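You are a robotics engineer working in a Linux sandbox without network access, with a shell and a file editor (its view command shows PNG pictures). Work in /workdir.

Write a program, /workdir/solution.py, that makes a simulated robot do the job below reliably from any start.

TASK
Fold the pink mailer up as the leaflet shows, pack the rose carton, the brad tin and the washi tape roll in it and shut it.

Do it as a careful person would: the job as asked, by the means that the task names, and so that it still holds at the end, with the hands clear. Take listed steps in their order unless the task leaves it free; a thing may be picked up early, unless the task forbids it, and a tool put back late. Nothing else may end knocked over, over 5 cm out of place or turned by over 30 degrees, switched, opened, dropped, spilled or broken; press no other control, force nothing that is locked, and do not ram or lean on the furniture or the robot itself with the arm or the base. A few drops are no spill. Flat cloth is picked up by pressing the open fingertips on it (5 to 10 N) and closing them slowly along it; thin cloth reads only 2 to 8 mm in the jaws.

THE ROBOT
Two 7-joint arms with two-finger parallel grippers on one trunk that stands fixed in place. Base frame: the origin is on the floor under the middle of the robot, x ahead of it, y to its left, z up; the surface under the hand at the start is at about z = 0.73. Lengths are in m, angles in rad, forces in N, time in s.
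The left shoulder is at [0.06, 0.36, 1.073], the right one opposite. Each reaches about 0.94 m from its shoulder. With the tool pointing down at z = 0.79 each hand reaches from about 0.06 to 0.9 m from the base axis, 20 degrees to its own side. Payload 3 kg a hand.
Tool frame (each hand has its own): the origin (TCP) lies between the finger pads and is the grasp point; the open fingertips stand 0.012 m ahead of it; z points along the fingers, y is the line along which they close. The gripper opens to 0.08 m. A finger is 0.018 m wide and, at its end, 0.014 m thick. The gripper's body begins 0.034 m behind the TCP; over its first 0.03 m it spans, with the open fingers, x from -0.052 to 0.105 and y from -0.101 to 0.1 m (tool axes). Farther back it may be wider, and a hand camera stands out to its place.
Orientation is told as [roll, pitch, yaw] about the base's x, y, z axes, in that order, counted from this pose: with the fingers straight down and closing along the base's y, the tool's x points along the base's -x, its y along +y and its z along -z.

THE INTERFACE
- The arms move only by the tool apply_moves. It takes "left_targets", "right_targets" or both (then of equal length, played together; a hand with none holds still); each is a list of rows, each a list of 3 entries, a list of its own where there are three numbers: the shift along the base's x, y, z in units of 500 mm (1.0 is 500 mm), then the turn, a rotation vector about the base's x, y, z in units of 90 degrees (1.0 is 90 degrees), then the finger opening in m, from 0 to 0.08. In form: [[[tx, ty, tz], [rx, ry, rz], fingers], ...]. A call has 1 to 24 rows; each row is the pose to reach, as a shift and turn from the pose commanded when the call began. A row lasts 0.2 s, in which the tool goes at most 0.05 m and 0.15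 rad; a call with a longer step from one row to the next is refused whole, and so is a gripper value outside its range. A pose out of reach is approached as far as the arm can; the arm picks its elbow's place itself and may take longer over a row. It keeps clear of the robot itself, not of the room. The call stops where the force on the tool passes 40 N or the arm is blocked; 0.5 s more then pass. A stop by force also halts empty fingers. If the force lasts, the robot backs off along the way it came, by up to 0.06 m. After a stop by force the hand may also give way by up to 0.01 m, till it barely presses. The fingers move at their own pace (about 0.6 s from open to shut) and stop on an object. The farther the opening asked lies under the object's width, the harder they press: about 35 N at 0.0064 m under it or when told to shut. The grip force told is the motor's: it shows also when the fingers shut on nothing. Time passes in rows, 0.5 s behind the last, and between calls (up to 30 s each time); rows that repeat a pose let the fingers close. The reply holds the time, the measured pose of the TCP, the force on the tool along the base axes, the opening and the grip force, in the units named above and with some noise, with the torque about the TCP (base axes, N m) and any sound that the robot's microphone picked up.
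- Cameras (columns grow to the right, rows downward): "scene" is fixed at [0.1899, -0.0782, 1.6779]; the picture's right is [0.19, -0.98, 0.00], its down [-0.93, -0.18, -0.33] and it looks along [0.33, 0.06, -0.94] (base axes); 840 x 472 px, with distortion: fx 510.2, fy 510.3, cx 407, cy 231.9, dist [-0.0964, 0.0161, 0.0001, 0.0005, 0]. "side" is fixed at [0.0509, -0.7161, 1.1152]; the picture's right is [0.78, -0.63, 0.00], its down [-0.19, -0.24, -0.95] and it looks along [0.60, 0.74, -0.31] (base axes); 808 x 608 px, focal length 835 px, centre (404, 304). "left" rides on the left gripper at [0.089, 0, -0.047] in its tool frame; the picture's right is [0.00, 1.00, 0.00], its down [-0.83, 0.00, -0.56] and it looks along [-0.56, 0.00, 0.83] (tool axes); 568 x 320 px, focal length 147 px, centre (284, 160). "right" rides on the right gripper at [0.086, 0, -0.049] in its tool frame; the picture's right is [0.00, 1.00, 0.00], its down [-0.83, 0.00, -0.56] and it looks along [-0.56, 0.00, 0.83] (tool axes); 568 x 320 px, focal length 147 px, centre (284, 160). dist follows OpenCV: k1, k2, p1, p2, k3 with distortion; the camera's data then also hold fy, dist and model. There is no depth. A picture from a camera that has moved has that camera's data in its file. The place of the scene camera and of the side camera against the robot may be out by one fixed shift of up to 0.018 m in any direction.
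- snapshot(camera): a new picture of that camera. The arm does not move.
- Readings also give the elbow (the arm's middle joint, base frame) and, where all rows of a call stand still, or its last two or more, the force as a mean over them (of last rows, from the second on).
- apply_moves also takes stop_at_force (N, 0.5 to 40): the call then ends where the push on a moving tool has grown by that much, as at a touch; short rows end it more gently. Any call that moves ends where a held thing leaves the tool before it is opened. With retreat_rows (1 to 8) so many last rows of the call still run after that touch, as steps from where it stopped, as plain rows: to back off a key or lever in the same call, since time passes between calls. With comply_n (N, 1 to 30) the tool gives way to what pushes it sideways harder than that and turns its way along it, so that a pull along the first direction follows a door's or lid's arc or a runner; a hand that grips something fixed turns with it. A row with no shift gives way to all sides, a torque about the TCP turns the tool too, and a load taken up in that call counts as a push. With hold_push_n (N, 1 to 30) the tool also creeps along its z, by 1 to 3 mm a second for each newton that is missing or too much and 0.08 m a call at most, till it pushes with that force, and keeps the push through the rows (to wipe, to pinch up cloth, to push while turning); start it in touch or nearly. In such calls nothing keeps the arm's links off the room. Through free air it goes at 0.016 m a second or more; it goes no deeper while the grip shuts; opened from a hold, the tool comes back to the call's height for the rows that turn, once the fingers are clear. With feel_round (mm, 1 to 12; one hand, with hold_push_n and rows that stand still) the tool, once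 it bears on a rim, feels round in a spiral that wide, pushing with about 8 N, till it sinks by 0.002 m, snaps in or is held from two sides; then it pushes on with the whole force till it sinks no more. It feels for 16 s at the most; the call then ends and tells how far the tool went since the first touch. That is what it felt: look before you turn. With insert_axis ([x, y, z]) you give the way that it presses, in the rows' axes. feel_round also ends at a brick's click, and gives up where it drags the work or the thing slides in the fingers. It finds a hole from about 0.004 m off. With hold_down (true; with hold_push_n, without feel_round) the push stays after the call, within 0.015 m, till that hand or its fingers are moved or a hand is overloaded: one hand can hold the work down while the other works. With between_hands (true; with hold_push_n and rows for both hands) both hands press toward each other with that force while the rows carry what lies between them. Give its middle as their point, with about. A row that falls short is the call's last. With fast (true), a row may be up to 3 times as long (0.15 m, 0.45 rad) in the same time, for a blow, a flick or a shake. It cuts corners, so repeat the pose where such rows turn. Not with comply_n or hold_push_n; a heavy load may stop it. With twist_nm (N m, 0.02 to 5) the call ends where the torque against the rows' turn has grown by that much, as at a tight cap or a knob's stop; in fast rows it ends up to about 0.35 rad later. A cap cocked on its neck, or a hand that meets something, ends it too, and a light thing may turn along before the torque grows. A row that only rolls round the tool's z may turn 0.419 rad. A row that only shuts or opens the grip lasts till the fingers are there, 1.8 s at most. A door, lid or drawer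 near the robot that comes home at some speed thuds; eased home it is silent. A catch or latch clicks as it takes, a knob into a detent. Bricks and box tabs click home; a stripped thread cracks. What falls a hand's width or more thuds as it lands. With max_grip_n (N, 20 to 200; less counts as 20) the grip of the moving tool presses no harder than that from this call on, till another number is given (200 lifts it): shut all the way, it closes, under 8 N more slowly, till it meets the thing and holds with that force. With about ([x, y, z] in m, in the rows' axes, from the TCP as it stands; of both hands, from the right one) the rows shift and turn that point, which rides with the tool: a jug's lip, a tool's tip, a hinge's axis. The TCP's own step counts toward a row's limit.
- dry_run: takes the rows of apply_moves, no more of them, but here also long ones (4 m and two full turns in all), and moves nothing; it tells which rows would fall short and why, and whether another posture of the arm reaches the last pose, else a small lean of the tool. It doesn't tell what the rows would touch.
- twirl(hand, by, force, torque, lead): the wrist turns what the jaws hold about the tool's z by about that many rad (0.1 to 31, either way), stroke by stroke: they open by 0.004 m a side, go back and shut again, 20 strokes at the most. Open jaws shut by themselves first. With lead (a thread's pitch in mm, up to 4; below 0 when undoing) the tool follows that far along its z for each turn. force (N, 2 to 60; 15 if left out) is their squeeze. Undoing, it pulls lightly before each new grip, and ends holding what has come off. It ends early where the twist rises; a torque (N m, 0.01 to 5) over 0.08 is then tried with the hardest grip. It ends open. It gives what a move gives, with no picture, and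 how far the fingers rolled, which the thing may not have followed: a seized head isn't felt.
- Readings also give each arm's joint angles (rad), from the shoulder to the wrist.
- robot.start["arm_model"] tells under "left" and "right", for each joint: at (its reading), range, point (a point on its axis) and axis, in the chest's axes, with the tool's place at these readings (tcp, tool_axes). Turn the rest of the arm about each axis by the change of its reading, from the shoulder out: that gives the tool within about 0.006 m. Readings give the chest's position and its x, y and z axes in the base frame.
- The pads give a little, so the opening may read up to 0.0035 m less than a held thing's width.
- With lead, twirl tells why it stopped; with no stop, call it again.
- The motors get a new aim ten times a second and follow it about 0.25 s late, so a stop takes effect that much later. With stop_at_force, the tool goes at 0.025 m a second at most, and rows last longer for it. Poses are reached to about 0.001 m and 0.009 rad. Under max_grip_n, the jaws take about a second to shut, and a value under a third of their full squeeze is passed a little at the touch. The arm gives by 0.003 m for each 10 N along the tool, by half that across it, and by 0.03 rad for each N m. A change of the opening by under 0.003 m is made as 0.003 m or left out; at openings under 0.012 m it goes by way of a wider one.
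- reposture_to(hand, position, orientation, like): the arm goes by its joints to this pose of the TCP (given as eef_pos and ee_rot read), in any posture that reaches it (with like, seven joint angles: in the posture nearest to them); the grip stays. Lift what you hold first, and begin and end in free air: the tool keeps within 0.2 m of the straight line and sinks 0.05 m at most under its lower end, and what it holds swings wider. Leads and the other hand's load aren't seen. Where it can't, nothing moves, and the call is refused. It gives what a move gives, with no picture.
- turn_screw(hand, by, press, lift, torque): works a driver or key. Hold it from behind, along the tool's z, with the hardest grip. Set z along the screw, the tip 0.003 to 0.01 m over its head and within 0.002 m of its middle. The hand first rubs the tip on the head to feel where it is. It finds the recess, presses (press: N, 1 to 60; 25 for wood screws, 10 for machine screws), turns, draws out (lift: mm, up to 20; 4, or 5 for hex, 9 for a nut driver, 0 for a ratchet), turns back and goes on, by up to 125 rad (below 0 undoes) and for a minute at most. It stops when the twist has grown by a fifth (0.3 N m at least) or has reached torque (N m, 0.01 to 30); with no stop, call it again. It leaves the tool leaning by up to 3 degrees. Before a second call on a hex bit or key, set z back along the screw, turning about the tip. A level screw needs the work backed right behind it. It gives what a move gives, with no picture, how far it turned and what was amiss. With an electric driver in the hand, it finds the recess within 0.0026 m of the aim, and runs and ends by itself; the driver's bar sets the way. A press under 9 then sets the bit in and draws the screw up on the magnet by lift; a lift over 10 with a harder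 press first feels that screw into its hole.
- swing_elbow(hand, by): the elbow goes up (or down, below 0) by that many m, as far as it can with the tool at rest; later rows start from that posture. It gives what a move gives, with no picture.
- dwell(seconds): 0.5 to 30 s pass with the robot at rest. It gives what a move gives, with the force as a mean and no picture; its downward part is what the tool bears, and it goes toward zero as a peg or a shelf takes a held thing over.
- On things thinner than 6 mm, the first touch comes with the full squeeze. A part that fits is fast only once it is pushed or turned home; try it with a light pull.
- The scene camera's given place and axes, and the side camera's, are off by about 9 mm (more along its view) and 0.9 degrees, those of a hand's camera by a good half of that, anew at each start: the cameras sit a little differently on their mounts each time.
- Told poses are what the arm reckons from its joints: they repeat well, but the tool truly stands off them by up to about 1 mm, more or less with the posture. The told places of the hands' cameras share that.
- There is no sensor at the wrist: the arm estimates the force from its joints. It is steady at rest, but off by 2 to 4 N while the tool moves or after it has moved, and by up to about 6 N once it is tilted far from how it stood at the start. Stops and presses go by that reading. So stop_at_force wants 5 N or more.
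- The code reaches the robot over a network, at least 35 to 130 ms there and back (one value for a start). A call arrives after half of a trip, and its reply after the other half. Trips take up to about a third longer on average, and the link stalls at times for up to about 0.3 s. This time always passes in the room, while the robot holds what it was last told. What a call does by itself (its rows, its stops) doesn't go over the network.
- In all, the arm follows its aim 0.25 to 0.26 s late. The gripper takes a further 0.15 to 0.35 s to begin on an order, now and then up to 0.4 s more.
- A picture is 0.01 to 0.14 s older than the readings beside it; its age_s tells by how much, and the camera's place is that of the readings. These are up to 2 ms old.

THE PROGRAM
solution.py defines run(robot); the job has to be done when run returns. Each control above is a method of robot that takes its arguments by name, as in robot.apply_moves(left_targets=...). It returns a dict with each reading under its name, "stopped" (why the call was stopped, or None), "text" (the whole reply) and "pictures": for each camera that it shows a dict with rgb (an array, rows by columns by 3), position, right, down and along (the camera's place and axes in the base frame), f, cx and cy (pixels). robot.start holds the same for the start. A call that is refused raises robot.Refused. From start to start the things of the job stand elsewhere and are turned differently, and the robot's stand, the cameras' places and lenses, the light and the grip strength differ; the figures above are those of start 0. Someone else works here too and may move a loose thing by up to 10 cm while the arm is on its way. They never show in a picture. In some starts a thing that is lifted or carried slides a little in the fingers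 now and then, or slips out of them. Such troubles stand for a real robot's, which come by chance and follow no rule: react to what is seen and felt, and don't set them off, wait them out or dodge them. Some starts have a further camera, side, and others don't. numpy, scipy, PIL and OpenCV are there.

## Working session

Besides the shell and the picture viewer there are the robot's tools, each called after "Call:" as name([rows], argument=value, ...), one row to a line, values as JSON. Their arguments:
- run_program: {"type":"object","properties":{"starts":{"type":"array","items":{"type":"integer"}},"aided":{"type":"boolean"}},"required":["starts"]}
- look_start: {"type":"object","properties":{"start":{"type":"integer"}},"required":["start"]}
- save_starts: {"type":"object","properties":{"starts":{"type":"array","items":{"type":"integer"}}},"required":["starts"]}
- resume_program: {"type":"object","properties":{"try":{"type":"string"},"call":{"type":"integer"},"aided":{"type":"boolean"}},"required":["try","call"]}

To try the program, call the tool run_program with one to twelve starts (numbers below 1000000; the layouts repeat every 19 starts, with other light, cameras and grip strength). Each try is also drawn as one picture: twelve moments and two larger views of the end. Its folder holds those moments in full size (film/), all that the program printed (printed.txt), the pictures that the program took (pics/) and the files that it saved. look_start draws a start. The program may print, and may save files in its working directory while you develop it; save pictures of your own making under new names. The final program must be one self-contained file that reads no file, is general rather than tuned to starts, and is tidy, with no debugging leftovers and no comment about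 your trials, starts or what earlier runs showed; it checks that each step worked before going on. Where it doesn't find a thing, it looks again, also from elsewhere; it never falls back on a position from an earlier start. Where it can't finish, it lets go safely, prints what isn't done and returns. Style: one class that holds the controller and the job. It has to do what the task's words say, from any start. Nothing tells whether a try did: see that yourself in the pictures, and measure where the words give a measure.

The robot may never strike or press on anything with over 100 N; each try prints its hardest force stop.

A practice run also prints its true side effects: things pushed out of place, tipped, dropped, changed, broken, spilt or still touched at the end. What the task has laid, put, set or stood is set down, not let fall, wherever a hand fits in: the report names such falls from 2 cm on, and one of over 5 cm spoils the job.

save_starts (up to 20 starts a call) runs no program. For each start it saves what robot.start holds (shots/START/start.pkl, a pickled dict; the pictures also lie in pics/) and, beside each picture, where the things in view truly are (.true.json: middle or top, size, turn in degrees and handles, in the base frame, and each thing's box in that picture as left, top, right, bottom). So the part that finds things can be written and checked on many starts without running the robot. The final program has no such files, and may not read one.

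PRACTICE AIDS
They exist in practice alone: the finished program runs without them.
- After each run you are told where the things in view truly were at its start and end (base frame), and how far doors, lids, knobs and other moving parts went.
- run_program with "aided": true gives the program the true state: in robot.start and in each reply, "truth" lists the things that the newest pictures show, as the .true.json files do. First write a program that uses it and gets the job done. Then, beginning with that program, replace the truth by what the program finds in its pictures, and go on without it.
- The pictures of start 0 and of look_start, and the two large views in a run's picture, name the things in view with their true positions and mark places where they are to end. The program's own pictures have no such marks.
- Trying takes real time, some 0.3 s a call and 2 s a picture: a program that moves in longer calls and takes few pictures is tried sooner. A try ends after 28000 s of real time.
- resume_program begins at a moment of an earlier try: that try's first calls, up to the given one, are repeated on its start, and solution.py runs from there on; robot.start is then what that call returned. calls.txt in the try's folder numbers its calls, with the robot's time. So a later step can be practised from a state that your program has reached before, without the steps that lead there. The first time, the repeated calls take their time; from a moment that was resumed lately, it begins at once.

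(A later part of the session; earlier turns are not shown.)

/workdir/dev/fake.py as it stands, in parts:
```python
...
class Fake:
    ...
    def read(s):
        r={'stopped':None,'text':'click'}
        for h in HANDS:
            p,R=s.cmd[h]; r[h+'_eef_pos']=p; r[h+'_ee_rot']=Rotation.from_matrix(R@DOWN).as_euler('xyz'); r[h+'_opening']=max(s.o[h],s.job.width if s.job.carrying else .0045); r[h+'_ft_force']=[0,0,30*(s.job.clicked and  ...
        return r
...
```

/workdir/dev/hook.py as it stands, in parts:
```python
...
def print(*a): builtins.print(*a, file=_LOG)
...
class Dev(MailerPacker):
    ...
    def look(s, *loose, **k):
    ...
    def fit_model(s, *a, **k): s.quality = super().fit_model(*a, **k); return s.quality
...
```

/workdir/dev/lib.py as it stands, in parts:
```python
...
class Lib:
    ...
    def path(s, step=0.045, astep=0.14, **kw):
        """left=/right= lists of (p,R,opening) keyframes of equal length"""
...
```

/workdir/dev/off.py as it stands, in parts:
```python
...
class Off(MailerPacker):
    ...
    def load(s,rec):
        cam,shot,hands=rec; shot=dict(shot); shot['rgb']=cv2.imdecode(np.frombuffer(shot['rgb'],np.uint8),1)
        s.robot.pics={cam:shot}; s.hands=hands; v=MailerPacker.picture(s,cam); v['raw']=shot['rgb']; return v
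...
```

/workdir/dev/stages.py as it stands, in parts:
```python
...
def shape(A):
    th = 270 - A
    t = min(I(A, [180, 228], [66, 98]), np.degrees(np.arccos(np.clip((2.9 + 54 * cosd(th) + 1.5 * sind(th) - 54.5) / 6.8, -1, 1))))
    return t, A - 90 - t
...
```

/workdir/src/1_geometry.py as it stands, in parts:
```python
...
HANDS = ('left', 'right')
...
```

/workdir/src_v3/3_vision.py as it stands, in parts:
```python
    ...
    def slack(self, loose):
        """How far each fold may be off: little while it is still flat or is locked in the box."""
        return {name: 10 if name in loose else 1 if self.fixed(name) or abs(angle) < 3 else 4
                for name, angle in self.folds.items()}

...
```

```bash
cd /workdir; for s in 35; do echo "#### $s"; awk '/#377 square_walls/{f=1} f' runs/066_start$s/log.txt | sed 's/(the readings.*\[/[/; s/; the commanded pose.*\[/ [/' | grep -v 'move_holder\|swing_to\|creep\|^   #[0-9]* \(seat\|lift\|let_up\)' | cut -c1-260 | head -34; done; for s in 20 37; do echo "#### $s"; awk '/#41[49] creep/{f=1} f' runs/066_start$s/log.txt | sed 's/(the readings.*\[/[/; s/; the commanded pose.*\[/ [/' | grep -v 'move_holder\|swing_to\|creep\|left the tool\|^   #[0-9]* \(seat\|lift\|let_up\)' | cut -c1-260 | head -16; done; grep -l "left hand): the force" runs/06*/log.txt | xargs grep "left hand): the force" | grep roll_side | cut -c1-100
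```

```text
#### 35
   #377 square_walls:1046 l z62.1 o42.0 g6 [ 0  0 15] r z200.4 o79.6 g0 [1 0 0]
   peek square_walls:1046 #380 [-0.   0.9  0.1] 0 fro 92.7 bac 92.7 lid -53.5 LFear 79.4 LBear 82.4 Lwin -2.9 Rtop 53.1 Rinn 61.7 [-0. -0. 15.] [ 1.  0. -0.] l z62.1 o42.0 g6 r z200.4 o79.6 g0
   #381 square_walls:1047 l z63.3 o48.0 g0 [ 0 -1 16] r z200.4 o79.6 g0 [1 0 0]
   #381 force [16.  1.] [roll_side_in:1095 square_walls:1047]
   peek roll_side_in:1097 #387 [-0.  -0.1  0.1] 0 fro 89.9 LFear 78.6 LBear 81.3 Lout 14.6 RFear 88.0 RBear 87.6 Rout 71.4 Rtop 53.1 Rinn 61.7 [-0. -1. 17.] [ 2. -1.  0.] l z63.3 o48.0 g0 r z60.8 o57.6 g1
   peek roll_side_in:1101 #391 [-0.  -0.1  0.1] 0 fro 89.9 LFear 78.6 LBear 81.3 Lout 14.6 RFear 89.3 RBear 89.3 Rout 88.0 Rtop 53.1 Rinn 61.7 [-0. -0. 16.] [ 1. -2.  2.] l z63.3 o48.0 g0 r z52.4 o57.8 g0
   #393 STOP stopped in row 5 (left hand): the force on the tool passed its limit at 40 N [roll_side_in:1107]
roll the right wall in: stopped in row 5 (left hand): the force on the tool passed its limit at 40 N (the readings are from after the stop); the commanded pose is now the measured one
   peek trouble #396 [-0.  -0.1  0.1] 0 fro 89.4 LFear 78.2 LBear 80.8 Lout 14.8 RFear 89.3 RBear 89.3 Rout 88.5 Rtop 72.7 Rinn 91.9 [1. 1. 2.] [-0.  0.  1.] l z64.3 o48.8 g0 r z30.6 o20.6 g1
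  #406 t=543 recover 0.4s q=0.85  [493. -62. -88.]  moved [-0.  -1.1  0.1] err [-0.3  0.4  0.3] | LFear 74 LBear 80 Lwin -1 Ltop 0 Linn 0 RFear 88 RBear 83 Rwin -0 Rout 51 Rtop 54 Rinn 62 | RFear 88+9 RBear 83+13 Rout 51-6
  #411 t=547 hold_front 0.1s q=0.79  [493. -62. -88.]  moved [ 0.3 -0.4 -0.3] err [-0.8 -0.7  0.4] | fro 73 | 
  #418 t=553 carry 0.1s q=0.73  [492. -62. -88.]  moved [-0.2  0.7 -0.4] err [-0.7 -2.3  0.8] |  | RFear 88+8 RBear 83+14
  #425 t=561 square_walls 0.1s q=0.87  [492. -62. -88.]  moved [ 0.7  2.3 -0.8] err [-0.1 -0.5  0.4] | fro 76 bac 79 | 
   #426 pin_down:755 l z68.2 o72.8 g0 [1 0 6] r z200.0 o79.6 g0 [ 1  3 -1]
   #433 square_walls:1046 l z62.8 o40.8 g4 [-2  1 15] r z200.1 o79.6 g0 [ 0  2 -1]
   peek square_walls:1046 #436 [ 1.1  0.5 -0.4] 0 fro 92.8 bac 92.7 lid -52.6 LFear 73.6 LBear 83.8 Lwin -2.7 Rtop 53.5 Rinn 62.4 [-2.  1. 15.] [ 0.  2. -1.] l z62.8 o40.8 g4 r z200.1 o79.6 g0
   #437 square_walls:1047 l z63.8 o46.0 g0 [ 0  2 15] r z200.1 o79.6 g0 [ 1  2 -1]
   #437 force [15.  3.] [roll_side_in:1095 square_walls:1047]
   peek roll_side_in:1097 #443 [ 1.1  0.5 -0.4] 0 fro 91.4 LFear 73.3 LBear 82.2 Lout 5.4 RFear 88.6 RBear 87.5 Rout 72.7 Rtop 53.5 Rinn 62.4 [ 0.  1. 15.] [ 0. -0. -0.] l z63.9 o46.0 g0 r z60.1 o57.8 g0
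   peek roll_side_in:1101 #447 [ 1.1  0.5 -0.4] 0 fro 91.4 LFear 73.3 LBear 82.2 Lout 5.4 RFear 89.4 RBear 89.4 Rout 89.3 Rtop 53.5 Rinn 62.4 [ 0.  2. 15.] [ 2. -1.  0.] l z63.9 o46.0 g0 r z52.3 o57.8 g0
   #449 STOP stopped in row 9 (left hand): the force on the tool passed its limit at 40 N [roll_side_in:1107]
roll the right wall in: stopped in row 9 (left hand): the force on the tool passed its limit at 40 N (the readings are from after the stop); the commanded pose is now the measured one
   peek trouble #452 [ 1.1 -0.5 -0.4] 0 fro 88.8 LFear 74.2 LBear 82.5 Lout 13.2 RFear 89.4 RBear 89.3 Rout 89.0 Rtop 74.0 Rinn 96.6 [0. 0. 1.] [ 2.  0. -0.] l z64.4 o46.8 g0 r z30.8 o16.0 g1
  #462 t=604 recover 0.4s q=0.88  [491. -63. -87.]  moved [-0.9 -0.5  0.6] err [1.1 0.5 0.4] | LFear 70 LBear 82 Lwin -1 Ltop 0 Linn 0 RFear 88 RBear 83 Rwin -0 Rout 51 Rtop 54 Rinn 62 | RFear 88+11 RBear 83+14 Rtop 54+5 Rinn 62-9
  #467 t=609 hold_front 0.1s q=0.79  [491. -63. -87.]  moved [-1.1 -0.5 -0.4] err [-0.3 -1.2  0.4] | fro 73 | Rtop 54+4 Rinn 62-9
  #475 t=616 carry 0.1s q=0.77  [495. -58. -90.]  moved [ 0.  2. -0.] err [-1.1 -2.7  0.2] |  | RFear 88+11 RBear 83+14 Rinn 62-11
  #482 t=623 square_walls 0.1s q=0.80  [495. -59. -90.]  moved [ 1.1  1.7 -0.2] err [ 0.3 -0.8 -0.2] | fro 76 bac 78 | Rtop 53+4 Rinn 62-11
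   #483 pin_down:755 l z68.2 o73.6 g0 [2 0 7] r z199.9 o80.0 g0 [1 1 0]
   #489 square_walls:1046 l z63.4 o40.0 g2 [-3  0 16] r z200.1 o80.0 g0 [1 1 0]
   peek square_walls:1046 #492 [1.7 0.8 0.2] 0 fro 92.7 bac 92.0 lid -50.3 LFear 71.1 LBear 83.9 Rtop 53.4 [-3.  0. 16.] [1. 1. 0.] l z63.4 o40.0 g2 r z200.1 o80.0 g0
   #493 square_walls:1047 l z64.0 o45.2 g0 [ 1  2 16] r z200.0 o80.0 g0 [1 1 0]
   #493 force [16.  1.] [roll_side_in:1095 square_walls:1047]
   peek roll_side_in:1097 #499 [ 1.7 -0.2  0.2] 0 fro 92.2 LFear 70.5 LBear 82.1 Lout 2.3 RFear 88.8 RBear 87.1 Rout 71.9 Rtop 53.4 Rinn 62.4 [ 1.  2. 15.] [2. 0. 0.] l z63.9 o45.2 g0 r z60.5 o58.2 g1
   peek roll_side_in:1101 #503 [ 1.7 -0.2  0.2] 0 fro 92.0 LFear 70.5 LBear 82.2 Lout 3.0 RFear 89.3 RBear 89.1 Rout 87.0 Rtop 53.2 Rinn 62.4 [ 0.  2. 16.] [ 1. -2.  1.] l z64.0 o45.2 g0 r z52.2 o58.2 g1
#### 20
   #416 square_walls:1046 l z61.9 o40.9 g4 [ 1  1 18] r z199.5 o80.0 g0 [ 2 -2  1]
   peek square_walls:1046 #419 [-0.6  0.3  0.1] 0 fro 91.5 bac 91.5 lid -51.7 LFear 93.4 LBear 77.8 Lwin -2.8 Lout 7.5 Rtop 76.7 Rinn 102.4 [ 1.  1. 18.] [ 2. -2.  1.] l z61.9 o40.9 g4 r z199.5 o80.0 g0
   #420 square_walls:1047 l z63.2 o47.4 g0 [-1  0 16] r z199.5 o80.0 g0 [ 2 -1  1]
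   #420 force [16.  3.] [roll_side_in:1095 square_walls:1047]
   peek roll_side_in:1097 #426 [-0.6  0.3  0.1] 0 fro 86.2 LFear 91.6 LBear 77.1 Lout 17.4 RFear 89.4 RBear 89.4 Rout 89.6 Rtop 77.2 Rinn 101.8 [-1. -1. 16.] [ 1. -2.  1.] l z63.2 o47.5 g0 r z60.1 o58.0 g0
   peek roll_side_in:1101 #430 [-0.6  0.3  0.1] 0 fro 86.2 LFear 91.6 LBear 77.1 Lout 17.4 RFear 89.4 RBear 89.4 Rout 89.6 Rtop 77.2 Rinn 101.8 [-1. -1. 15.] [-0. -2.  1.] l z63.2 o47.5 g0 r z51.5 o58.0 g0
   peek roll_side_in:1107 #435 [0.4 0.3 0.1] 0 fro 86.1 LFear 91.6 LBear 77.1 Lout 17.4 RFear 89.4 RBear 89.5 Rout 89.6 Rtop 79.5 Rinn 100.9 [-0. -0. 16.] [1. 2. 1.] l z63.2 o47.5 g0 r z29.5 o9.6 g1
   #437 heard: click
  #458 t=601 roll_side_in 0.2s q=0.94  [501. -63. -89.]  moved [0.4 0.3 0.1] err [-0.5  0.2  0. ] |  | LFear 87-5
== #458 t=601 roll the left wall in
  #463 t=605 hold_front 0.2s q=0.86  [501. -63. -89.]  moved [ 0.5 -0.2 -0. ] err [0.1 0.8 0.1] | fro 88 | 
  #471 t=612 carry 0.1s q=0.81  [500. -96. -90.]  moved [ 0. -1.  0.] err [-0.1  3.   0.6] |  | 
   peek roll_side_in:1100 #477 [ 0.1 -3.  -0.6] 0 fro 88.2 LFear 86.9 LBear 77.5 Lout 13.1 RFear 89.4 RBear 89.4 Rout 89.4 Rtop 89.8 Rinn 89.4 [-0. -1.  4.] [ 2. -0.  9.] l z50.5 o51.7 g0 r z44.3 o2.9 g29
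   peek roll_side_in:1101 #481 [ 0.1 -3.  -0.6] 0 fro 88.2 bac 89.3 LFear 86.9 LBear 77.5 Lout 14.6 RFear 89.4 RBear 89.4 Rout 89.4 Rtop 89.8 Rinn 89.4 [-2.  0.  4.] [ 2. -2.  8.] l z51.2 o57.7 g0 r z44.3 o2.9 g29
   peek roll_side_in:1107 #486 [ 0.1 -3.  -0.6] 0 fro 88.2 LFear 86.9 LBear 77.7 Lout 18.6 RFear 89.4 RBear 89.4 Rout 89.4 Rtop 89.8 Rinn 89.5 [-2. -1.  2.] [ 2. -1.  8.] l z29.5 o9.1 g0 r z44.3 o2.9 g29
roll the left wall in: the tab did not click home
#### 37
   #423 square_walls:1046 l z61.7 o40.0 g2 [-1  1 16] r z200.2 o79.8 g0 [0 0 1]
   peek square_walls:1046 #426 [-0.9  0.6 -0.5] 1 fro 91.7 bac 91.6 lid -51.1 LFear 91.5 LBear 77.2 Lwin -2.5 Lout 6.2 Rinn 105.5 [-1.  1. 16.] [ 0. -0.  1.] l z61.7 o40.0 g2 r z200.2 o79.8 g0
   #427 square_walls:1047 l z63.3 o46.4 g0 [-3  2 16] r z200.3 o79.8 g0 [1 0 1]
   #427 force [16.  1.] [roll_side_in:1095 square_walls:1047]
   peek roll_side_in:1097 #433 [-0.9  0.6 -0.5] 1 fro 87.1 LFear 89.9 LBear 76.2 Lout 18.7 RFear 87.5 RBear 87.3 Rout 68.4 Rtop 53.4 Rinn 63.9 [-4.  1. 16.] [-0. -1.  2.] l z63.3 o46.4 g0 r z59.6 o58.0 g1
   peek roll_side_in:1101 #437 [-0.9  0.6 -0.5] 0 fro 87.0 LFear 89.9 LBear 76.2 Lout 18.7 RFear 88.9 RBear 89.0 Rout 85.5 Rtop 53.4 Rinn 63.8 [-4. -0. 16.] [-1.  0.  3.] l z63.3 o46.6 g0 r z51.7 o58.0 g0
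   peek roll_side_in:1107 #442 [-0.9  0.6 -0.5] 0 fro 86.7 LFear 89.3 LBear 76.0 Lout 16.8 RFear 89.5 RBear 89.5 Rout 89.9 Rtop 71.2 Rinn 108.9 [-2. -1. 15.] [2. 5. 1.] l z63.3 o46.8 g0 r z29.2 o9.6 g4
   #444 heard: click
  #464 t=594 roll_side_in 0.2s q=0.90  [ 487. -143.  -90.]  moved [-0.9  0.6 -0.5] err [-0.3 -0.1  0.1] |  | LFear 88-8
== #464 t=594 roll the left wall in
  #469 t=597 hold_front 0.1s q=0.87  [ 487. -143.  -90.]  moved [ 0.3  0.1 -0.1] err [0.3 0.5 0.2] | fro 88 | 
  #477 t=605 carry 0.1s q=0.87  [ 490. -224.  -90.]  moved [0. 1. 0.] err [0.  0.8 0.4] |  | LFear 88-8
   peek roll_side_in:1100 #483 [-0.  -0.8 -0.4] 0 fro 88.3 LFear 87.5 LBear 76.2 Lout 13.8 RFear 89.4 RBear 89.4 Rout 89.4 Rtop 88.8 Rinn 90.4 [-1.  2.  3.] [-1.  1. 10.] l z51.6 o51.8 g0 r z44.3 o2.8 g31
   peek roll_side_in:1101 #487 [-0.  -0.8 -0.4] 0 fro 88.3 bac 89.2 LFear 87.5 LBear 76.2 Lout 15.1 RFear 89.4 RBear 89.4 Rout 89.4 Rtop 88.8 Rinn 90.4 [-0.  2.  1.] [-1.  0.  9.] l z51.3 o57.8 g0 r z44.2 o2.8 g31
   peek roll_side_in:1107 #492 [-0.  -0.8 -0.4] 0 fro 88.3 LFear 87.5 LBear 76.3 Lout 17.2 RFear 89.4 RBear 89.4 Rout 89.4 Rtop 88.8 Rinn 90.4 [-2.  1.  3.] [-1. -1. 10.] l z29.6 o9.6 g0 r z44.2 o2.8 g30
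roll the left wall in: the tab did not click home
runs/063_start0/log.txt:   #277 STOP stopped in row 2 (left hand): the force on the tool passed its 
runs/065_start10/log.txt:   #421 STOP stopped in row 16 (left hand): the force on the tool passed it
runs/065_start10/log.txt:   #474 STOP stopped in row 14 (left hand): the force on the tool passed it
runs/065_start7/log.txt:   #423 STOP stopped in row 1 (left hand): the force on the tool passed its 
runs/065_start7/log.txt:   #575 STOP stopped in row 1 (left hand): the force on the tool passed its 
runs/065_start8/log.txt:   #341 STOP stopped in row 5 (left hand): the force on the tool passed its 
runs/066_start30/log.txt:   #292 STOP stopped in row 2 (left hand): the force on the tool passed its
runs/066_start35/log.txt:   #393 STOP stopped in row 5 (left hand): the force on the tool passed its
runs/066_start35/log.txt:   #449 STOP stopped in row 9 (left hand): the force on the tool passed its
```

```bash
cd /workdir; ls runs/066_start30/pics | sed -n 1,400p | grep png | tr '\n' ' ' | cut -c1-2500; echo; sed -n 286,298p runs/066_start30/calls.txt; cat runs/066_start30/pics/000_scene.json | head -30; ls dev
```

```text
000_left.png 000_right.png 000_scene.png 000_side.png 008_left.png 009_right.png 010_scene.png 012_left.png 013_right.png 016_left.png 017_right.png 019_left.png 020_right.png 021_scene.png 028_left.png 029_right.png 030_scene.png 042_left.png 043_right.png 044_scene.png 050_left.png 051_right.png 052_scene.png 095_left.png 096_right.png 097_scene.png 103_left.png 104_right.png 105_scene.png 135_left.png 136_right.png 137_scene.png 165_left.png 166_right.png 167_scene.png 170_left.png 171_right.png 172_scene.png 178_left.png 179_right.png 180_scene.png 194_left.png 195_right.png 196_scene.png 203_left.png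 204_right.png 205_scene.png 211_left.png 212_right.png 213_scene.png 227_left.png 228_right.png 229_scene.png 233_left.png 234_right.png 235_scene.png 250_left.png 251_right.png 252_scene.png 259_left.png 260_right.png 261_scene.png 267_left.png 268_right.png 269_scene.png 284_left.png 285_right.png 286_scene.png 289_left.png 290_right.png 291_scene.png 295_scene.png 296_left.png 297_right.png 299_scene.png 300_left.png 301_right.png 306_left.png 307_right.png 308_scene.png 319_scene.png 320_left.png 321_right.png 325_scene.png 326_left.png 327_right.png 335_left.png 336_right.png 337_scene.png 340_left.png 341_right.png 342_scene.png 348_left.png 349_right.png 350_scene.png 354_scene.png 355_left.png 356_right.png 364_left.png 365_right.png 366_scene.png 369_left.png 370_right.png 371_scene.png 376_left.png 377_right.png 378_scene.png 382_scene.png 383_left.png 384_right.png 392_left.png 393_right.png 394_scene.png 397_left.png 398_right.png 399_scene.png 405_left.png 406_right.png 407_scene.png 411_scene.png 412_left.png 413_right.png 421_left.png 422_right.png 423_scene.png 426_left.png 427_right.png 428_scene.png 433_left.png 434_right.png 435_scene.png 439_scene.png 440_left.png 441_right.png 449_left.png 450_right.png 451_scene.png 454_left.png 455_right.png 456_scene.png 462_left.png 463_right.png 464_scene.png 

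286 420.0 s apply_moves
287 420.1 s snapshot
288 420.2 s snapshot
289 420.3 s snapshot
290 422.5 s apply_moves
291 426.3 s apply_moves
292 427.6 s apply_moves
293 427.7 s snapshot
294 427.8 s snapshot
295 427.9 s snapshot
296 430.3 s apply_moves
297 432.7 s apply_moves
298 434.5 s apply_moves
{"position": [0.7315, -0.3126, 1.7487], "right": [0.8088, 0.588, 0.0], "down": [0.5366, -0.738, -0.4092], "along": [-0.2406, 0.331, -0.9124], "f": 459.3, "cx": 407.0, "cy": 231.9, "fy": 459.4, "dist": [-0.0964, 0.0161, 0.0001, 0.0005, 0], "model": "radial", "age_s": 0.094}b.py
bias.py
e1.py
e10.py
e11.py
e12.py
e13.py
e14.py
e15.py
e16.py
e17.py
e18.py
e19.py
e2.py
e20.py
e21.py
e22.py
e23.py
e24.py
e25.py
e26.py
e27.py
e28.py
e3.py
e4.py
e5.py
e6.py
e7.py
e8.py
e9.py
fake.py
fit2.py
fitcoll.py
geo.py
hook.py
kin.py
l.py
lib.py
m.py
mk.sh
model.py
off.py
rect.py
replay.py
shut.py
sp.py
sp2.py
sp3.py
sp4.py
stages.py
sub.py
t1.py
t2.py
t3.py
t4.py
t5.py
t6.py
t7.py
t8.py
v1.py
v2.py
x1.py
xa.py
```

```bash
cd /workdir; python3 -c "
import cv2,numpy as np
d='runs/066_start30/pics/'
a=cv2.imread(d+'299_scene.png'); a=cv2.resize(a[60:400,200:700],None,fx=2.2,fy=2.2,interpolation=cv2.INTER_CUBIC)
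b=np.hstack([cv2.imread(d+'300_left.png'),cv2.imread(d+'301_right.png')])
a=cv2.copyMakeBorder(a,0,0,0,b.shape[1]-a.shape[1],0)
cv2.imwrite('v/a.png',np.vstack([a,b]))"
```

```text
(no output)
```

View /workdir/v/a.png

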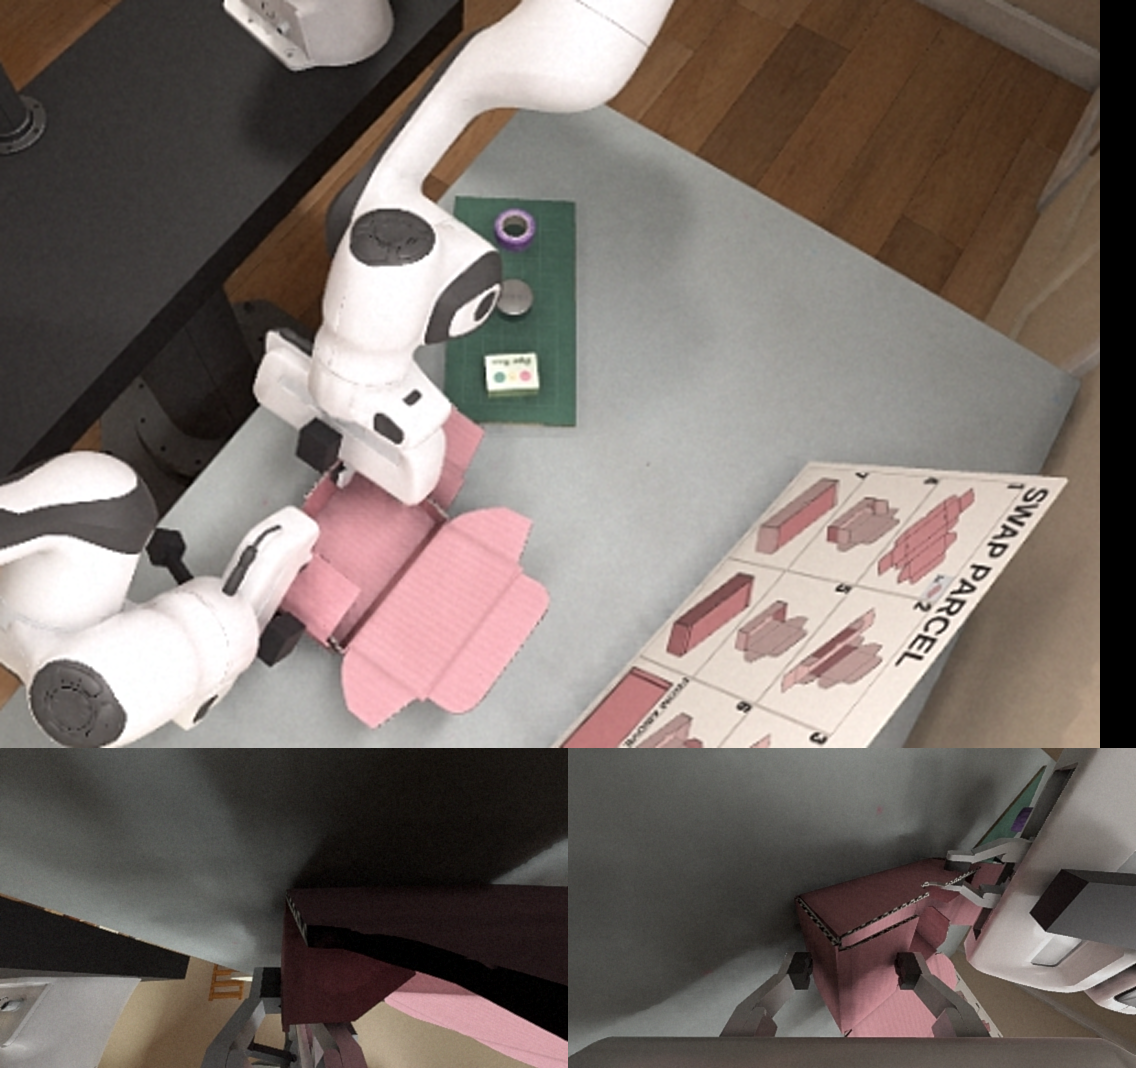

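```bash
cd /workdir; python3 -c "
import cv2,numpy as np
d='runs/066_start30/pics/'
a=cv2.imread(d+'325_scene.png'); a=cv2.resize(a[60:400,150:650],None,fx=2.2,fy=2.2,interpolation=cv2.INTER_CUBIC)
b=np.hstack([cv2.imread(d+'326_left.png'),cv2.imread(d+'327_right.png')])
a=cv2.copyMakeBorder(a,0,0,0,b.shape[1]-a.shape[1],0)
cv2.imwrite('v/a.png',np.vstack([a,b]))"
```

```text
(no output)
```

View /workdir/v/a.png

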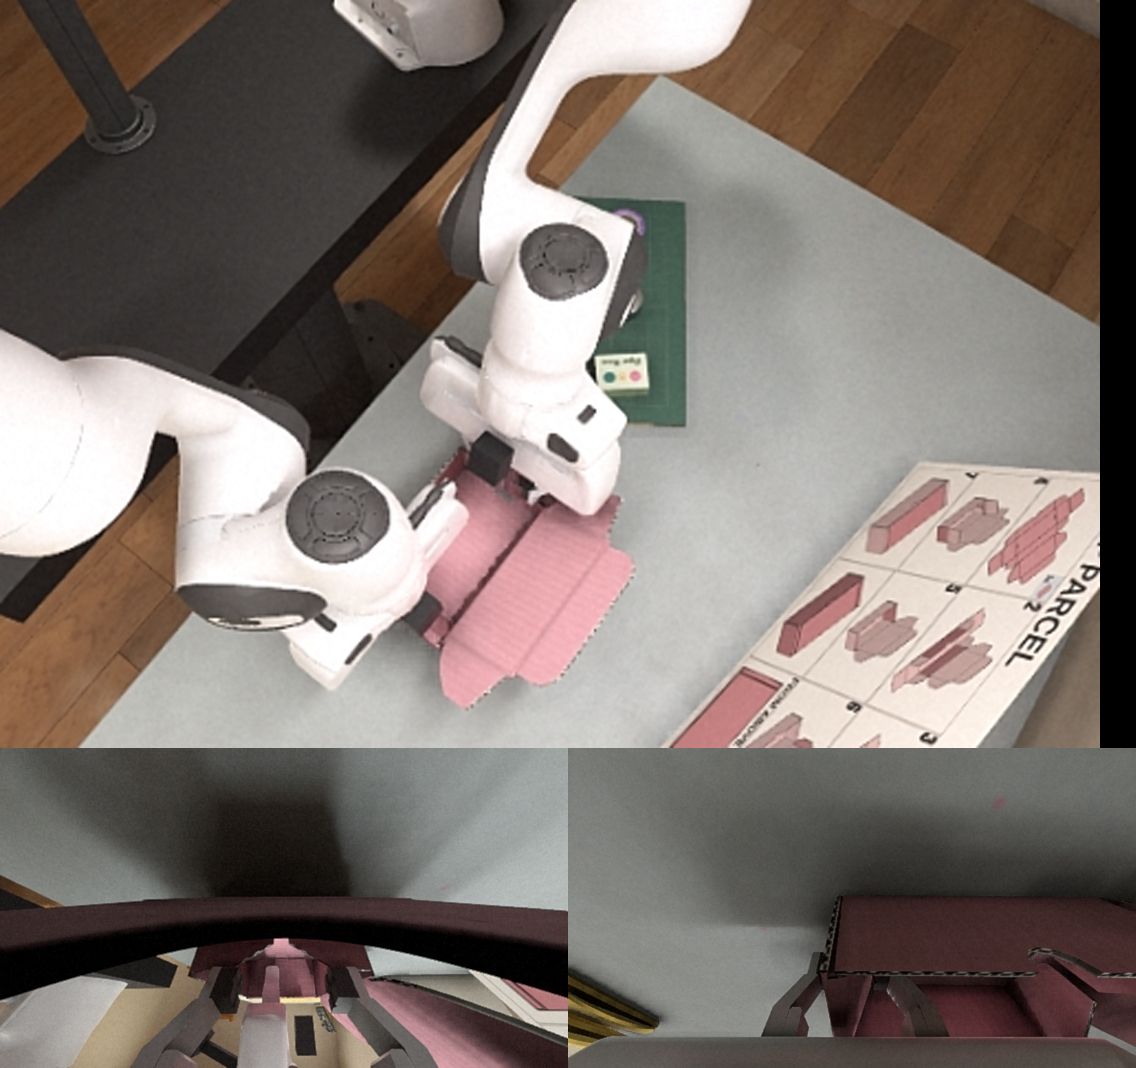

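```bash
cd /workdir; cat dev/replay.py; echo ------; cat dev/bias.py; echo -----; cat dev/fake.py | head -70; grep -h "left hand): the force" runs/06*/log.txt | grep roll_side | cut -c1-110; nproc
```

```text
"""python3 dev/replay.py GLOB... [draw]  -> rerun look() on saved pictures"""
exec(open('/workdir/dev/off.py').read())
def short(n): return ''.join(w[0].upper() for w in n.split()[:-1]) + n.split()[-1][:3]
class R(Off):
    def picture(s,c): return s.views[c]
    def fit_model(s,*a,**k): s.q=super().fit_model(*a,**k); return s.q
CAL={}
def recal(f):
    import os
    g=glob.glob(os.path.dirname(f)+'/find_*.pkl') or glob.glob('/workdir/runs/*_start%s/find_*.pkl'%os.path.dirname(f).split('start')[1]); g=sorted(g)[-1]
    if g not in CAL:
        d=pickle.load(open(g,'rb')); j=Off(); V=[j.load(r) for r in d['shots'][-9:]]; j.box=d['box']
        q=j.fit_model(V,{},tuple(j.mounts),(12,8,8,5,3,2,2)); CAL[g]=j.mounts; print('recal',g[14:17],'q %.2f'%q,j.box-d['truth']['box'] if d['truth'] else '',[v.round(1).tolist() for v in j.mounts.values()][:2])
    return CAL[g]
files=sorted(f for a in sys.argv[1:] if '*' in a or a.endswith('pkl') for f in glob.glob('/workdir/runs/'+a)); ims=[]; E=[]
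for f in files:
    d=pickle.load(open(f,'rb')); j=R(); j.mounts=recal(f) if 'recal' in sys.argv else d['mounts']; j.views={r[0]:j.load(r) for r in d['shots']}
    j.box,j.folds=d['before'][0].copy(),dict(d['before'][1]); t=d['truth']; t0=time.time()
    for k,v in d.get('extra',{}).items(): setattr(j,k,v)
    try: j.look(*d['loose'],**d['kw']); ok=''
    except RuntimeError: ok='FAILED'
    if t and t['box'] is not None:
        e=j.box-t['box']; E.append(e); bad={n:j.folds[n]-v for n,v in t['folds'].items() if abs(j.folds[n]-v)>4}
        if 'quiet' not in sys.argv or ok or np.abs(e).max()>2.5 or any(abs(x)>7 for x in bad.values()):
            print(f[14:17],f[-8:-4],'%-13s'%d['caller'],'q %.2f'%j.q,ok,e,' '.join('%s %.0f%+.0f'%(short(n),t['folds'][n],x) for n,x in bad.items()))
    else: print(f[14:17],f[-8:-4],'%-13s'%d['caller'],'q %.2f'%j.q,ok,j.box,' '.join('%s %.0f'%(short(n),j.folds[n]) for n in d['loose']))
    if 'truth' in sys.argv: j.box=t['box']; j.folds.update(t['folds'])
    if 'draw' in sys.argv:
        row=[]
        for v in j.views.values():
            im=draw(j,v,3); c=np.clip(j.project(v,vec(*j.box[:2],40))[0]*3,(400,300),(568*3-400,320*3-300)).astype(int); im=im[c[1]-300:c[1]+300,c[0]-400:c[0]+400].copy()
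            cv2.putText(im,f[-8:-4]+' '+d['caller'],(5,20),0,.7,(0,255,255),2); row.append(im)
        ims.append(np.hstack(row[:2]))
if E: print('n',len(E),'rms',np.sqrt(np.mean(np.square(E),0)).round(2).tolist(),'mean',np.mean(E,0).round(2).tolist())
if ims: cv2.imwrite('/workdir/v/a.png',np.vstack(ims))
------
exec(open('/workdir/dev/off.py').read())
from scipy.optimize import least_squares
files=sorted(f for a in sys.argv[1:] for f in glob.glob('/workdir/runs/'+a)); M=[]
j=Off()
for f in files:
    d=pickle.load(open(f,'rb')); t=d['truth']
    if not t or t['box'] is None or t['tilt']: continue
    j.mounts=d['mounts']; j.box=t['box']; j.folds={**d['after'][1],**t['folds']}
    for r in d['shots']:
        if r[0]=='scene': continue
        v=j.load(r); P=j.placed_panels(j.box,j.folds); rim=j.match_rim(v,P,3)
        if rim is None: continue
        n=j.rim['panel'][rim['index']]; pts=np.einsum('nij,nj->ni',P[0][n],rim['local'])+P[1][n]; k=rim['matched']&(rim['weight']==1)
        M.append((dict(camera=v['camera'],place=v['place'],axes=v['axes'],focal=v['focal'],middle=v['middle'],lens=None),pts[k],rim['found'][k],rim['normal'][k],n[k],rim['index'][k],d.get('caller','find')))
def res(x,bias=True):
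    m={'left':x[:6],'right':x[6:12]}
    return [((f-j.project(v,p,m)[0])*nn).sum(1)-(x[12] if bias else 0) for v,p,f,nn,*_ in M]
x0=np.r_[j.mounts['left'],j.mounts['right'],0]; print('start',x0, np.mean(np.concatenate(res(x0))), np.std(np.concatenate(res(x0))))
for b in (False,True):
    r=least_squares(lambda x:np.concatenate(res(x,b)),x0,loss='cauchy',f_scale=.5); print(b,r.x.round(2).tolist(),r.cost,len(r.fun))
R=res(r.x); idx=np.concatenate([m[5] for m in M]); dep=np.concatenate([j.project(m[0],m[1],{'left':r.x[:6],'right':r.x[6:12]})[1] for m in M]); R=np.concatenate(R)*dep/147
names=list(PANELS)
for n,name in enumerate(names):
    ii=np.flatnonzero(j.rim['panel']==n); out=[]
    for nrm in np.unique(j.rim['normal'][ii].round(2),axis=0):
        sel=np.isin(idx,ii[np.all(j.rim['normal'][ii].round(2)==nrm,1)])
        if sel.sum()>25: out.append('(%.1f,%.1f) n%d %+.1f'%(*nrm[:2],sel.sum(),np.median(R[sel])))
    print(name,'|'.join(out))
-----
"""kinematics-only stand-in: python3 dev/fake.py x y  -> joint margins, hand gaps, extents per stage"""
import sys, glob, pickle, numpy as np
sys.path.insert(0,'/workdir/dev')
SRC=''.join(open(f).read() for f in sorted(glob.glob('/workdir/src/[1-7]*.py'))); LINES=SRC.split('\n')
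exec(compile(SRC,'SOL','exec'))
import traceback
def site():
    fr=[f for f in traceback.extract_stack() if f.filename=='SOL' and f.name not in ('run','move','go','swing_to','fold_box','fill_box','shut_box','lift')]
    return ' > '.join('%s:%d'%(f.name,f.lineno) for f in fr)+'  | '+(LINES[fr[-1].lineno-1].strip()[:80] if fr else '')
import kin, model
np.set_printoptions(precision=2,suppress=True,linewidth=200)
st=pickle.load(open('/workdir/shots/0/start.pkl','rb'))
class Fake:
    class Refused(Exception): pass
    def __init__(s):
        s.start=st; s.q={h:np.array(st[h+'_joint angles']) for h in HANDS}; s.o={h:.08 for h in HANDS}; s.cmd={h:kin.ARM[h].fk(s.q[h])[:2] for h in HANDS}; s.reset(); s.t=0
    def reset(s): s.st=dict(marg=(9,),arm=9,hand=999,err=0,ext={}); s.warn={}
    def note(s):
        P={}
        for h in HANDS:
            m=kin.margin(h,s.q[h])
            if m.min()<s.st['marg'][0]: s.st['marg']=(round(float(m.min()),2),h,int(m.argmin())+1)
            if m.min()<.15: k=('j%d %s'%(m.argmin()+1,h),site()); s.warn[k]=min(s.warn.get(k,9),m.min())
            p,R=s.cmd[h]; p=(p-[0,0,.73])*1000; P[h]=(p,R,np.vstack([model.corners(a,b,5) for a,b in model.parts(s.o[h]*1000).values()])@R.T+p)
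            if s.job.box is not None:
                for z in (8,28,65):
                    Q=P[h][2]; Q=Q[Q[:,2]<z][:,:2]-s.job.box[:2]
                    if len(Q): s.st['ext'][z]=np.maximum(s.st['ext'].get(z,-999),[-Q[:,0].min(),Q[:,0].max(),Q[:,1].max(),-Q[:,1].min()])
        g=kin.armgap(s.q['left'],s.q['right']); s.st['arm']=min(s.st['arm'],g)
        if g<.04: k=('arm',site()); s.warn[k]=min(s.warn.get(k,99),g*1000)
        Q=(P['left'][2]-P['right'][0])@P['right'][1]; g=min(model.sdf(Q,a,b).min() for a,b in model.parts(s.o['right']*1000).values()); s.st['hand']=min(s.st['hand'],g)
        if g<25: k=('hand',site()); s.warn[k]=min(s.warn.get(k,99),g)
    def read(s):
        r={'stopped':None,'text':'click'}
        for h in HANDS:
            p,R=s.cmd[h]; r[h+'_eef_pos']=p; r[h+'_ee_rot']=Rotation.from_matrix(R@DOWN).as_euler('xyz'); r[h+'_opening']=max(s.o[h],s.job.width if s.job.carrying else .0045); r[h+'_ft_force']=[0,0,30*(s.job.clicked and p[2]<.752)]; r[h+'_grasp_force']=0
        return r
    def apply_moves(s,**k):
        c0=dict(s.cmd); hs=[h for h in HANDS if h+'_targets' in k]; N=len(k[hs[0]+'_targets']); assert N<=24; s.t+=N*.2+.6
        if 'max_grip_n' in k: s.job.carrying=k['max_grip_n']<100
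        for i in range(N):
            for h in hs:
                t,w,o=k[h+'_targets'][i]; p=c0[h][0]+np.array(t)*.5; R=Rotation.from_rotvec(np.array(w)*np.pi/2).as_matrix()@c0[h][1]
                assert np.linalg.norm(p-s.cmd[h][0])<.05 and np.linalg.norm(turn_between(R,s.cmd[h][1]))<.15
                s.cmd[h]=(p,R); s.o[h]=o; s.q[h],e=kin.ARM[h].ik(p,R,s.q[h]); s.st['err']=max(s.st['err'],e)
            if i%3==0 or i==N-1: s.note()
        return s.read()
    def reposture_to(s,hand,position,orientation,like):
        q0=s.q[hand]; R=Rotation.from_euler('xyz',orientation).as_matrix()@DOWN; q1,e=kin.ARM[hand].ik(np.array(position),R,np.array(like)); s.st['err']=max(s.st['err'],e); s.t+=3
        for t in np.linspace(0,1,6): s.q[hand]=q0+(q1-q0)*t; s.cmd[hand]=kin.ARM[hand].fk(s.q[hand])[:2]; s.note()
        if np.abs(q1-q0).max()>2.6: print('   big swing',hand,q1-q0)
        return s.read()
class J(MailerPacker):
    carrying=False
    def look(s,*a,**k): pass
    def picture(s,c): pass
    def press_down(s,hand,n,reach,step=1.): s.lift(hand,-3); return True
    def meet_edge(s,hand,pose,way): s.go(hand,[pose])
    def free_spot(s,wish,near,far,left,right,nearest=0): return vec(max(X,wish[0]) if X>490 else (X if far>220 else wish[0]), np.clip(wish[1],YR+right,YL-left))
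    def spot_things(s,middle,size):
        if size==200:
            s.n=getattr(s,'n',0)+1; n=list(THINGS)[s.n-1]; s.things[n]=vec(*s.world((vec(*(STOWING[n]['goal'] if s.n>1 else (-38,20)),0),DOWN,0))[0][:2],0,3)
        else:
            for i,n in enumerate(THINGS):
                if n not in s.things: s.things[n]=vec(s.board[0],s.board[1]+90*(1-i),CY,6)
    def pick_up(s,name): s.width=THINGS[name][1]/1000; return super().pick_up(name)
    def lower(s,hand,pose): s.move({hand:[pose]},step=5); return 0
    def find_blank(s):
        for h in HANDS: s.swing_to(h,s.vantage(h,(470,-130),170,300),40)
        s.box=vec(X0,Y0,YAW); s.board=vec(X+80,YL+130)
   #277 STOP stopped in row 2 (left hand): the force on the tool passed its limit at 40 N (the readings are fr
   #421 STOP stopped in row 16 (left hand): the force on the tool passed its limit at 40 N (the readings are f
   #474 STOP stopped in row 14 (left hand): the force on the tool passed its limit at 40 N (the readings are f
   #423 STOP stopped in row 1 (left hand): the force on the tool passed its limit at 40 N (the readings are fr
   #575 STOP stopped in row 1 (left hand): the force on the tool passed its limit at 40 N (the readings are fr
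   #341 STOP stopped in row 5 (left hand): the force on the tool passed its limit at 40 N (the readings are fr
   #292 STOP stopped in row 2 (left hand): the force on the tool passed its limit at 40 N (the readings are fr
   #393 STOP stopped in row 5 (left hand): the force on the tool passed its limit at 40 N (the readings are fr
   #449 STOP stopped in row 9 (left hand): the force on the tool passed its limit at 40 N (the readings are fr
2
```

```bash
cd /workdir; cat > dev/scene.py <<'E'
"""does the scene camera help in look()?"""
exec(open('/workdir/dev/off.py').read())
import os, collections
from PIL import Image
def scene_shot(d,call):
    snaps=[int(l.split()[0]) for l in open(d+'/calls.txt') if 'snapshot' in l]
    pics=[p for p in sorted(glob.glob(d+'/pics/*.png')) if not os.path.basename(p).startswith('000_')]
    p=pics[snaps.index(call)]; assert 'scene' in p,p
    s=json.load(open(p[:-3]+'json')); s['rgb']=cv2.imencode('.png',np.array(Image.open(p).convert('RGB')))[1].tobytes(); return s
E=collections.defaultdict(list)
if __name__=='__main__':
  for f in sorted(f for a in sys.argv[1:] for f in glob.glob('/workdir/runs/'+a)):
    d=pickle.load(open(f,'rb')); t=d['truth']
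    if not t or t['box'] is None or t['tilt']>1 or np.abs(d['after'][0]-t['box']).max()>6: continue
    j=Off(); j.mounts=d['mounts']; V=[j.load(r) for r in d['shots']]; S=j.load(('scene',scene_shot(os.path.dirname(f),d['call']),d['shots'][0][2]))
    row=[]
    for views in (V,V+[S],[S]):
        j.box,j.folds=d['after'][0].copy(),dict(d['after'][1]); j.fit_model(views,j.slack(d['loose']),(),(3,2,2)); row.append(j.box-t['box'])
    holder=min(HANDS,key=lambda h:d['shots'][0][2][h][0][2]) if min(d['shots'][0][2][h][0][2] for h in HANDS)<170 else '-'
    E[d['caller'],holder].append(np.concatenate(row))
  for k,v in sorted(E.items()):
    v=np.array(v); print('%-14s %-5s n=%3d'%(*k,len(v)),'mean',v.mean(0).reshape(3,3).round(1).tolist(),'rms',np.sqrt((v**2).mean(0)).reshape(3,3).round(1).tolist())
E
time python3 dev/scene.py '066_start*/look_*.pkl'
```

```text
Traceback (most recent call last):
  File "/workdir/dev/scene.py", line 15, in <module>
    j=Off(); j.mounts=d['mounts']; V=[j.load(r) for r in d['shots']]; S=j.load(('scene',scene_shot(os.path.dirname(f),d['call']),d['shots'][0][2]))
                                                                                        ~~~~~~~~~~^^^^^^^^^^^^^^^^^^^^^^^^^^^^^^
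  File "/workdir/dev/scene.py", line 8, in scene_shot
    p=pics[snaps.index(call)]; assert 'scene' in p,p
           ~~~~~~~~~~~^^^^^^
ValueError: 460 is not in list

real	0m5.196s
user	0m5.121s
sys	0m0.130s
```

```bash
cd /workdir; wc -l runs/066_start19/calls.txt; sed -n 452,464p runs/066_start19/calls.txt; grep -c snapshot runs/066_start19/calls.txt; ls runs/066_start19/pics/*.png | wc -l; sed -i 's/    j=Off(); j.mounts=d\[.mounts.\]; V=\[j.load(r) for r in d\[.shots.\]\]; S=j.load((.scene.,scene_shot(os.path.dirname(f),d\[.call.\]),d\[.shots.\]\[0\]\[2\]))/    j=Off(); j.mounts=d["mounts"]; V=[j.load(r) for r in d["shots"]]\n    try: S=j.load(("scene",scene_shot(os.path.dirname(f),d["call"]),d["shots"][0][2]))\n    except Exception as e: continue/' dev/scene.py; time python3 dev/scene.py '066_start*/look_*.pkl'
```

```text
648 runs/066_start19/calls.txt
452 633.0 s apply_moves
453 636.4 s reposture_to
454 637.2 s apply_moves
455 638.4 s reposture_to
456 639.2 s apply_moves
457 639.3 s snapshot
458 639.4 s snapshot
459 639.7 s snapshot
460 641.0 s reposture_to
461 641.9 s apply_moves
462 642.0 s snapshot
463 644.1 s snapshot
464 644.3 s snapshot
256
260
carry          left  n= 33 mean [[-0.2, -0.9, 0.3], [-0.2, -0.0, 0.2], [0.2, 0.3, -0.0]] rms [[0.6, 1.5, 0.4], [0.5, 0.6, 0.3], [0.6, 0.7, 0.2]]
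carry          right n= 24 mean [[-0.7, 2.2, -0.0], [-0.5, 1.3, -0.1], [1.2, -0.1, 0.2]] rms [[0.8, 2.5, 0.3], [0.8, 1.7, 0.3], [2.2, 1.0, 0.4]]
fold_ears      left  n=  6 mean [[-0.9, -0.1, 0.3], [-0.7, 0.2, 0.2], [-0.2, 0.6, -0.0]] rms [[0.9, 0.4, 0.3], [0.7, 0.5, 0.2], [0.6, 0.7, 0.2]]
fold_ears      right n=  6 mean [[-0.9, 1.5, -0.3], [-0.8, 1.5, -0.3], [1.5, 0.3, 0.1]] rms [[0.9, 1.6, 0.3], [0.8, 1.6, 0.3], [2.9, 1.3, 0.2]]
fold_flaps     -     n=  1 mean [[0.0, -0.5, 0.5], [0.8, -0.6, 0.4], [1.3, -1.0, 0.5]] rms [[0.0, 0.5, 0.5], [0.8, 0.6, 0.4], [1.3, 1.0, 0.5]]
hold_front     left  n= 34 mean [[-0.4, -0.6, 0.1], [-0.3, -0.1, 0.0], [-0.2, 0.1, -0.0]] rms [[0.8, 1.3, 0.4], [0.7, 0.5, 0.3], [1.2, 0.6, 0.3]]
hold_front     right n= 15 mean [[-0.5, 1.4, -0.0], [-0.2, 1.0, 0.0], [1.4, -0.1, 0.1]] rms [[0.7, 1.5, 0.3], [0.5, 1.1, 0.2], [2.3, 0.5, 0.3]]
raise_back     -     n=  8 mean [[-0.3, -0.6, 0.0], [-0.3, -0.3, -0.0], [-0.2, -0.0, -0.1]] rms [[0.7, 1.0, 0.3], [0.8, 0.7, 0.2], [0.8, 0.4, 0.2]]
raise_back     left  n= 23 mean [[-0.4, -1.4, -0.2], [-0.3, -0.7, -0.2], [-0.2, 0.0, -0.2]] rms [[0.9, 1.6, 0.4], [0.8, 0.9, 0.4], [0.7, 0.5, 0.4]]
raise_front    -     n=  9 mean [[-0.4, -0.2, -0.1], [-0.3, -0.1, -0.2], [-0.2, 0.1, -0.2]] rms [[0.6, 0.4, 0.4], [0.6, 0.4, 0.4], [0.6, 0.5, 0.4]]
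raise_front    right n= 12 mean [[-0.4, 0.9, -0.1], [-0.5, 0.7, -0.1], [-0.5, 0.1, -0.1]] rms [[0.5, 1.0, 0.3], [0.6, 0.8, 0.3], [0.7, 0.4, 0.3]]
raise_side     left  n=  6 mean [[0.2, -2.1, 0.3], [-0.1, 0.3, -0.0], [0.3, 0.5, -0.2]] rms [[0.5, 2.4, 0.4], [0.3, 0.6, 0.3], [0.5, 0.7, 0.4]]
raise_side     right n=  6 mean [[-0.6, 1.6, -0.3], [-0.5, 1.6, -0.3], [0.3, -0.0, 0.1]] rms [[0.7, 1.7, 0.4], [0.6, 1.7, 0.4], [0.7, 0.5, 0.3]]
recover        -     n= 35 mean [[-0.1, -0.3, -0.0], [-0.1, -0.1, -0.0], [0.1, -0.2, -0.0]] rms [[0.7, 1.1, 0.3], [0.7, 0.5, 0.3], [1.2, 0.5, 0.3]]
roll_side_in   -     n=  4 mean [[-0.2, 0.7, -0.1], [0.0, 0.4, -0.0], [0.8, -0.2, 0.1]] rms [[0.5, 0.9, 0.3], [0.6, 0.7, 0.3], [0.9, 0.6, 0.2]]
roll_side_in   right n=  2 mean [[-0.7, 1.8, -0.1], [-0.4, 0.4, -0.1], [-0.4, -0.7, 0.2]] rms [[0.8, 2.7, 0.2], [0.7, 1.0, 0.4], [1.2, 0.7, 0.2]]
set_down       left  n=  4 mean [[1.3, 1.7, 0.1], [1.3, 1.4, 0.2], [0.3, 1.1, 0.3]] rms [[1.3, 1.7, 0.1], [1.3, 1.4, 0.2], [0.5, 1.3, 0.4]]
shut_lid       -     n=  1 mean [[-0.8, -1.8, 0.4], [0.2, -2.0, 0.5], [0.6, -1.7, 0.4]] rms [[0.8, 1.8, 0.4], [0.2, 2.0, 0.5], [0.6, 1.7, 0.4]]
shut_lid       left  n=  1 mean [[-0.9, -0.4, 0.4], [1.1, -0.4, 0.3], [1.4, -0.8, 0.5]] rms [[0.9, 0.4, 0.4], [1.1, 0.4, 0.3], [1.4, 0.8, 0.5]]
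square_walls   left  n=  5 mean [[-0.0, -0.6, 0.1], [-0.1, -0.4, 0.1], [-0.2, -0.2, -0.1]] rms [[0.3, 0.6, 0.3], [0.3, 0.5, 0.3], [0.5, 0.5, 0.4]]
square_walls   right n=  6 mean [[1.2, -1.5, 0.5], [1.2, -1.5, 0.5], [0.7, -0.4, 0.1]] rms [[1.4, 1.7, 0.6], [1.4, 1.6, 0.6], [2.0, 0.7, 0.3]]
turn_blank     -     n= 15 mean [[-0.4, 0.1, 0.0], [-0.4, 0.1, -0.0], [-0.4, 0.1, -0.0]] rms [[0.8, 0.4, 0.3], [0.7, 0.4, 0.3], [0.7, 0.5, 0.4]]
turn_blank     left  n=  7 mean [[-0.5, -0.2, 0.3], [-0.5, -0.1, 0.2], [-0.5, 0.5, -0.0]] rms [[0.8, 0.3, 0.3], [0.8, 0.3, 0.3], [1.0, 0.6, 0.2]]
turn_blank     right n=  8 mean [[-0.1, -0.0, 0.2], [-0.1, -0.0, 0.1], [-0.4, 0.1, 0.1]] rms [[0.6, 0.6, 0.4], [0.6, 0.5, 0.3], [0.7, 0.6, 0.4]]
real	0m50.217s
user	0m48.765s
sys	0m0.703s
```

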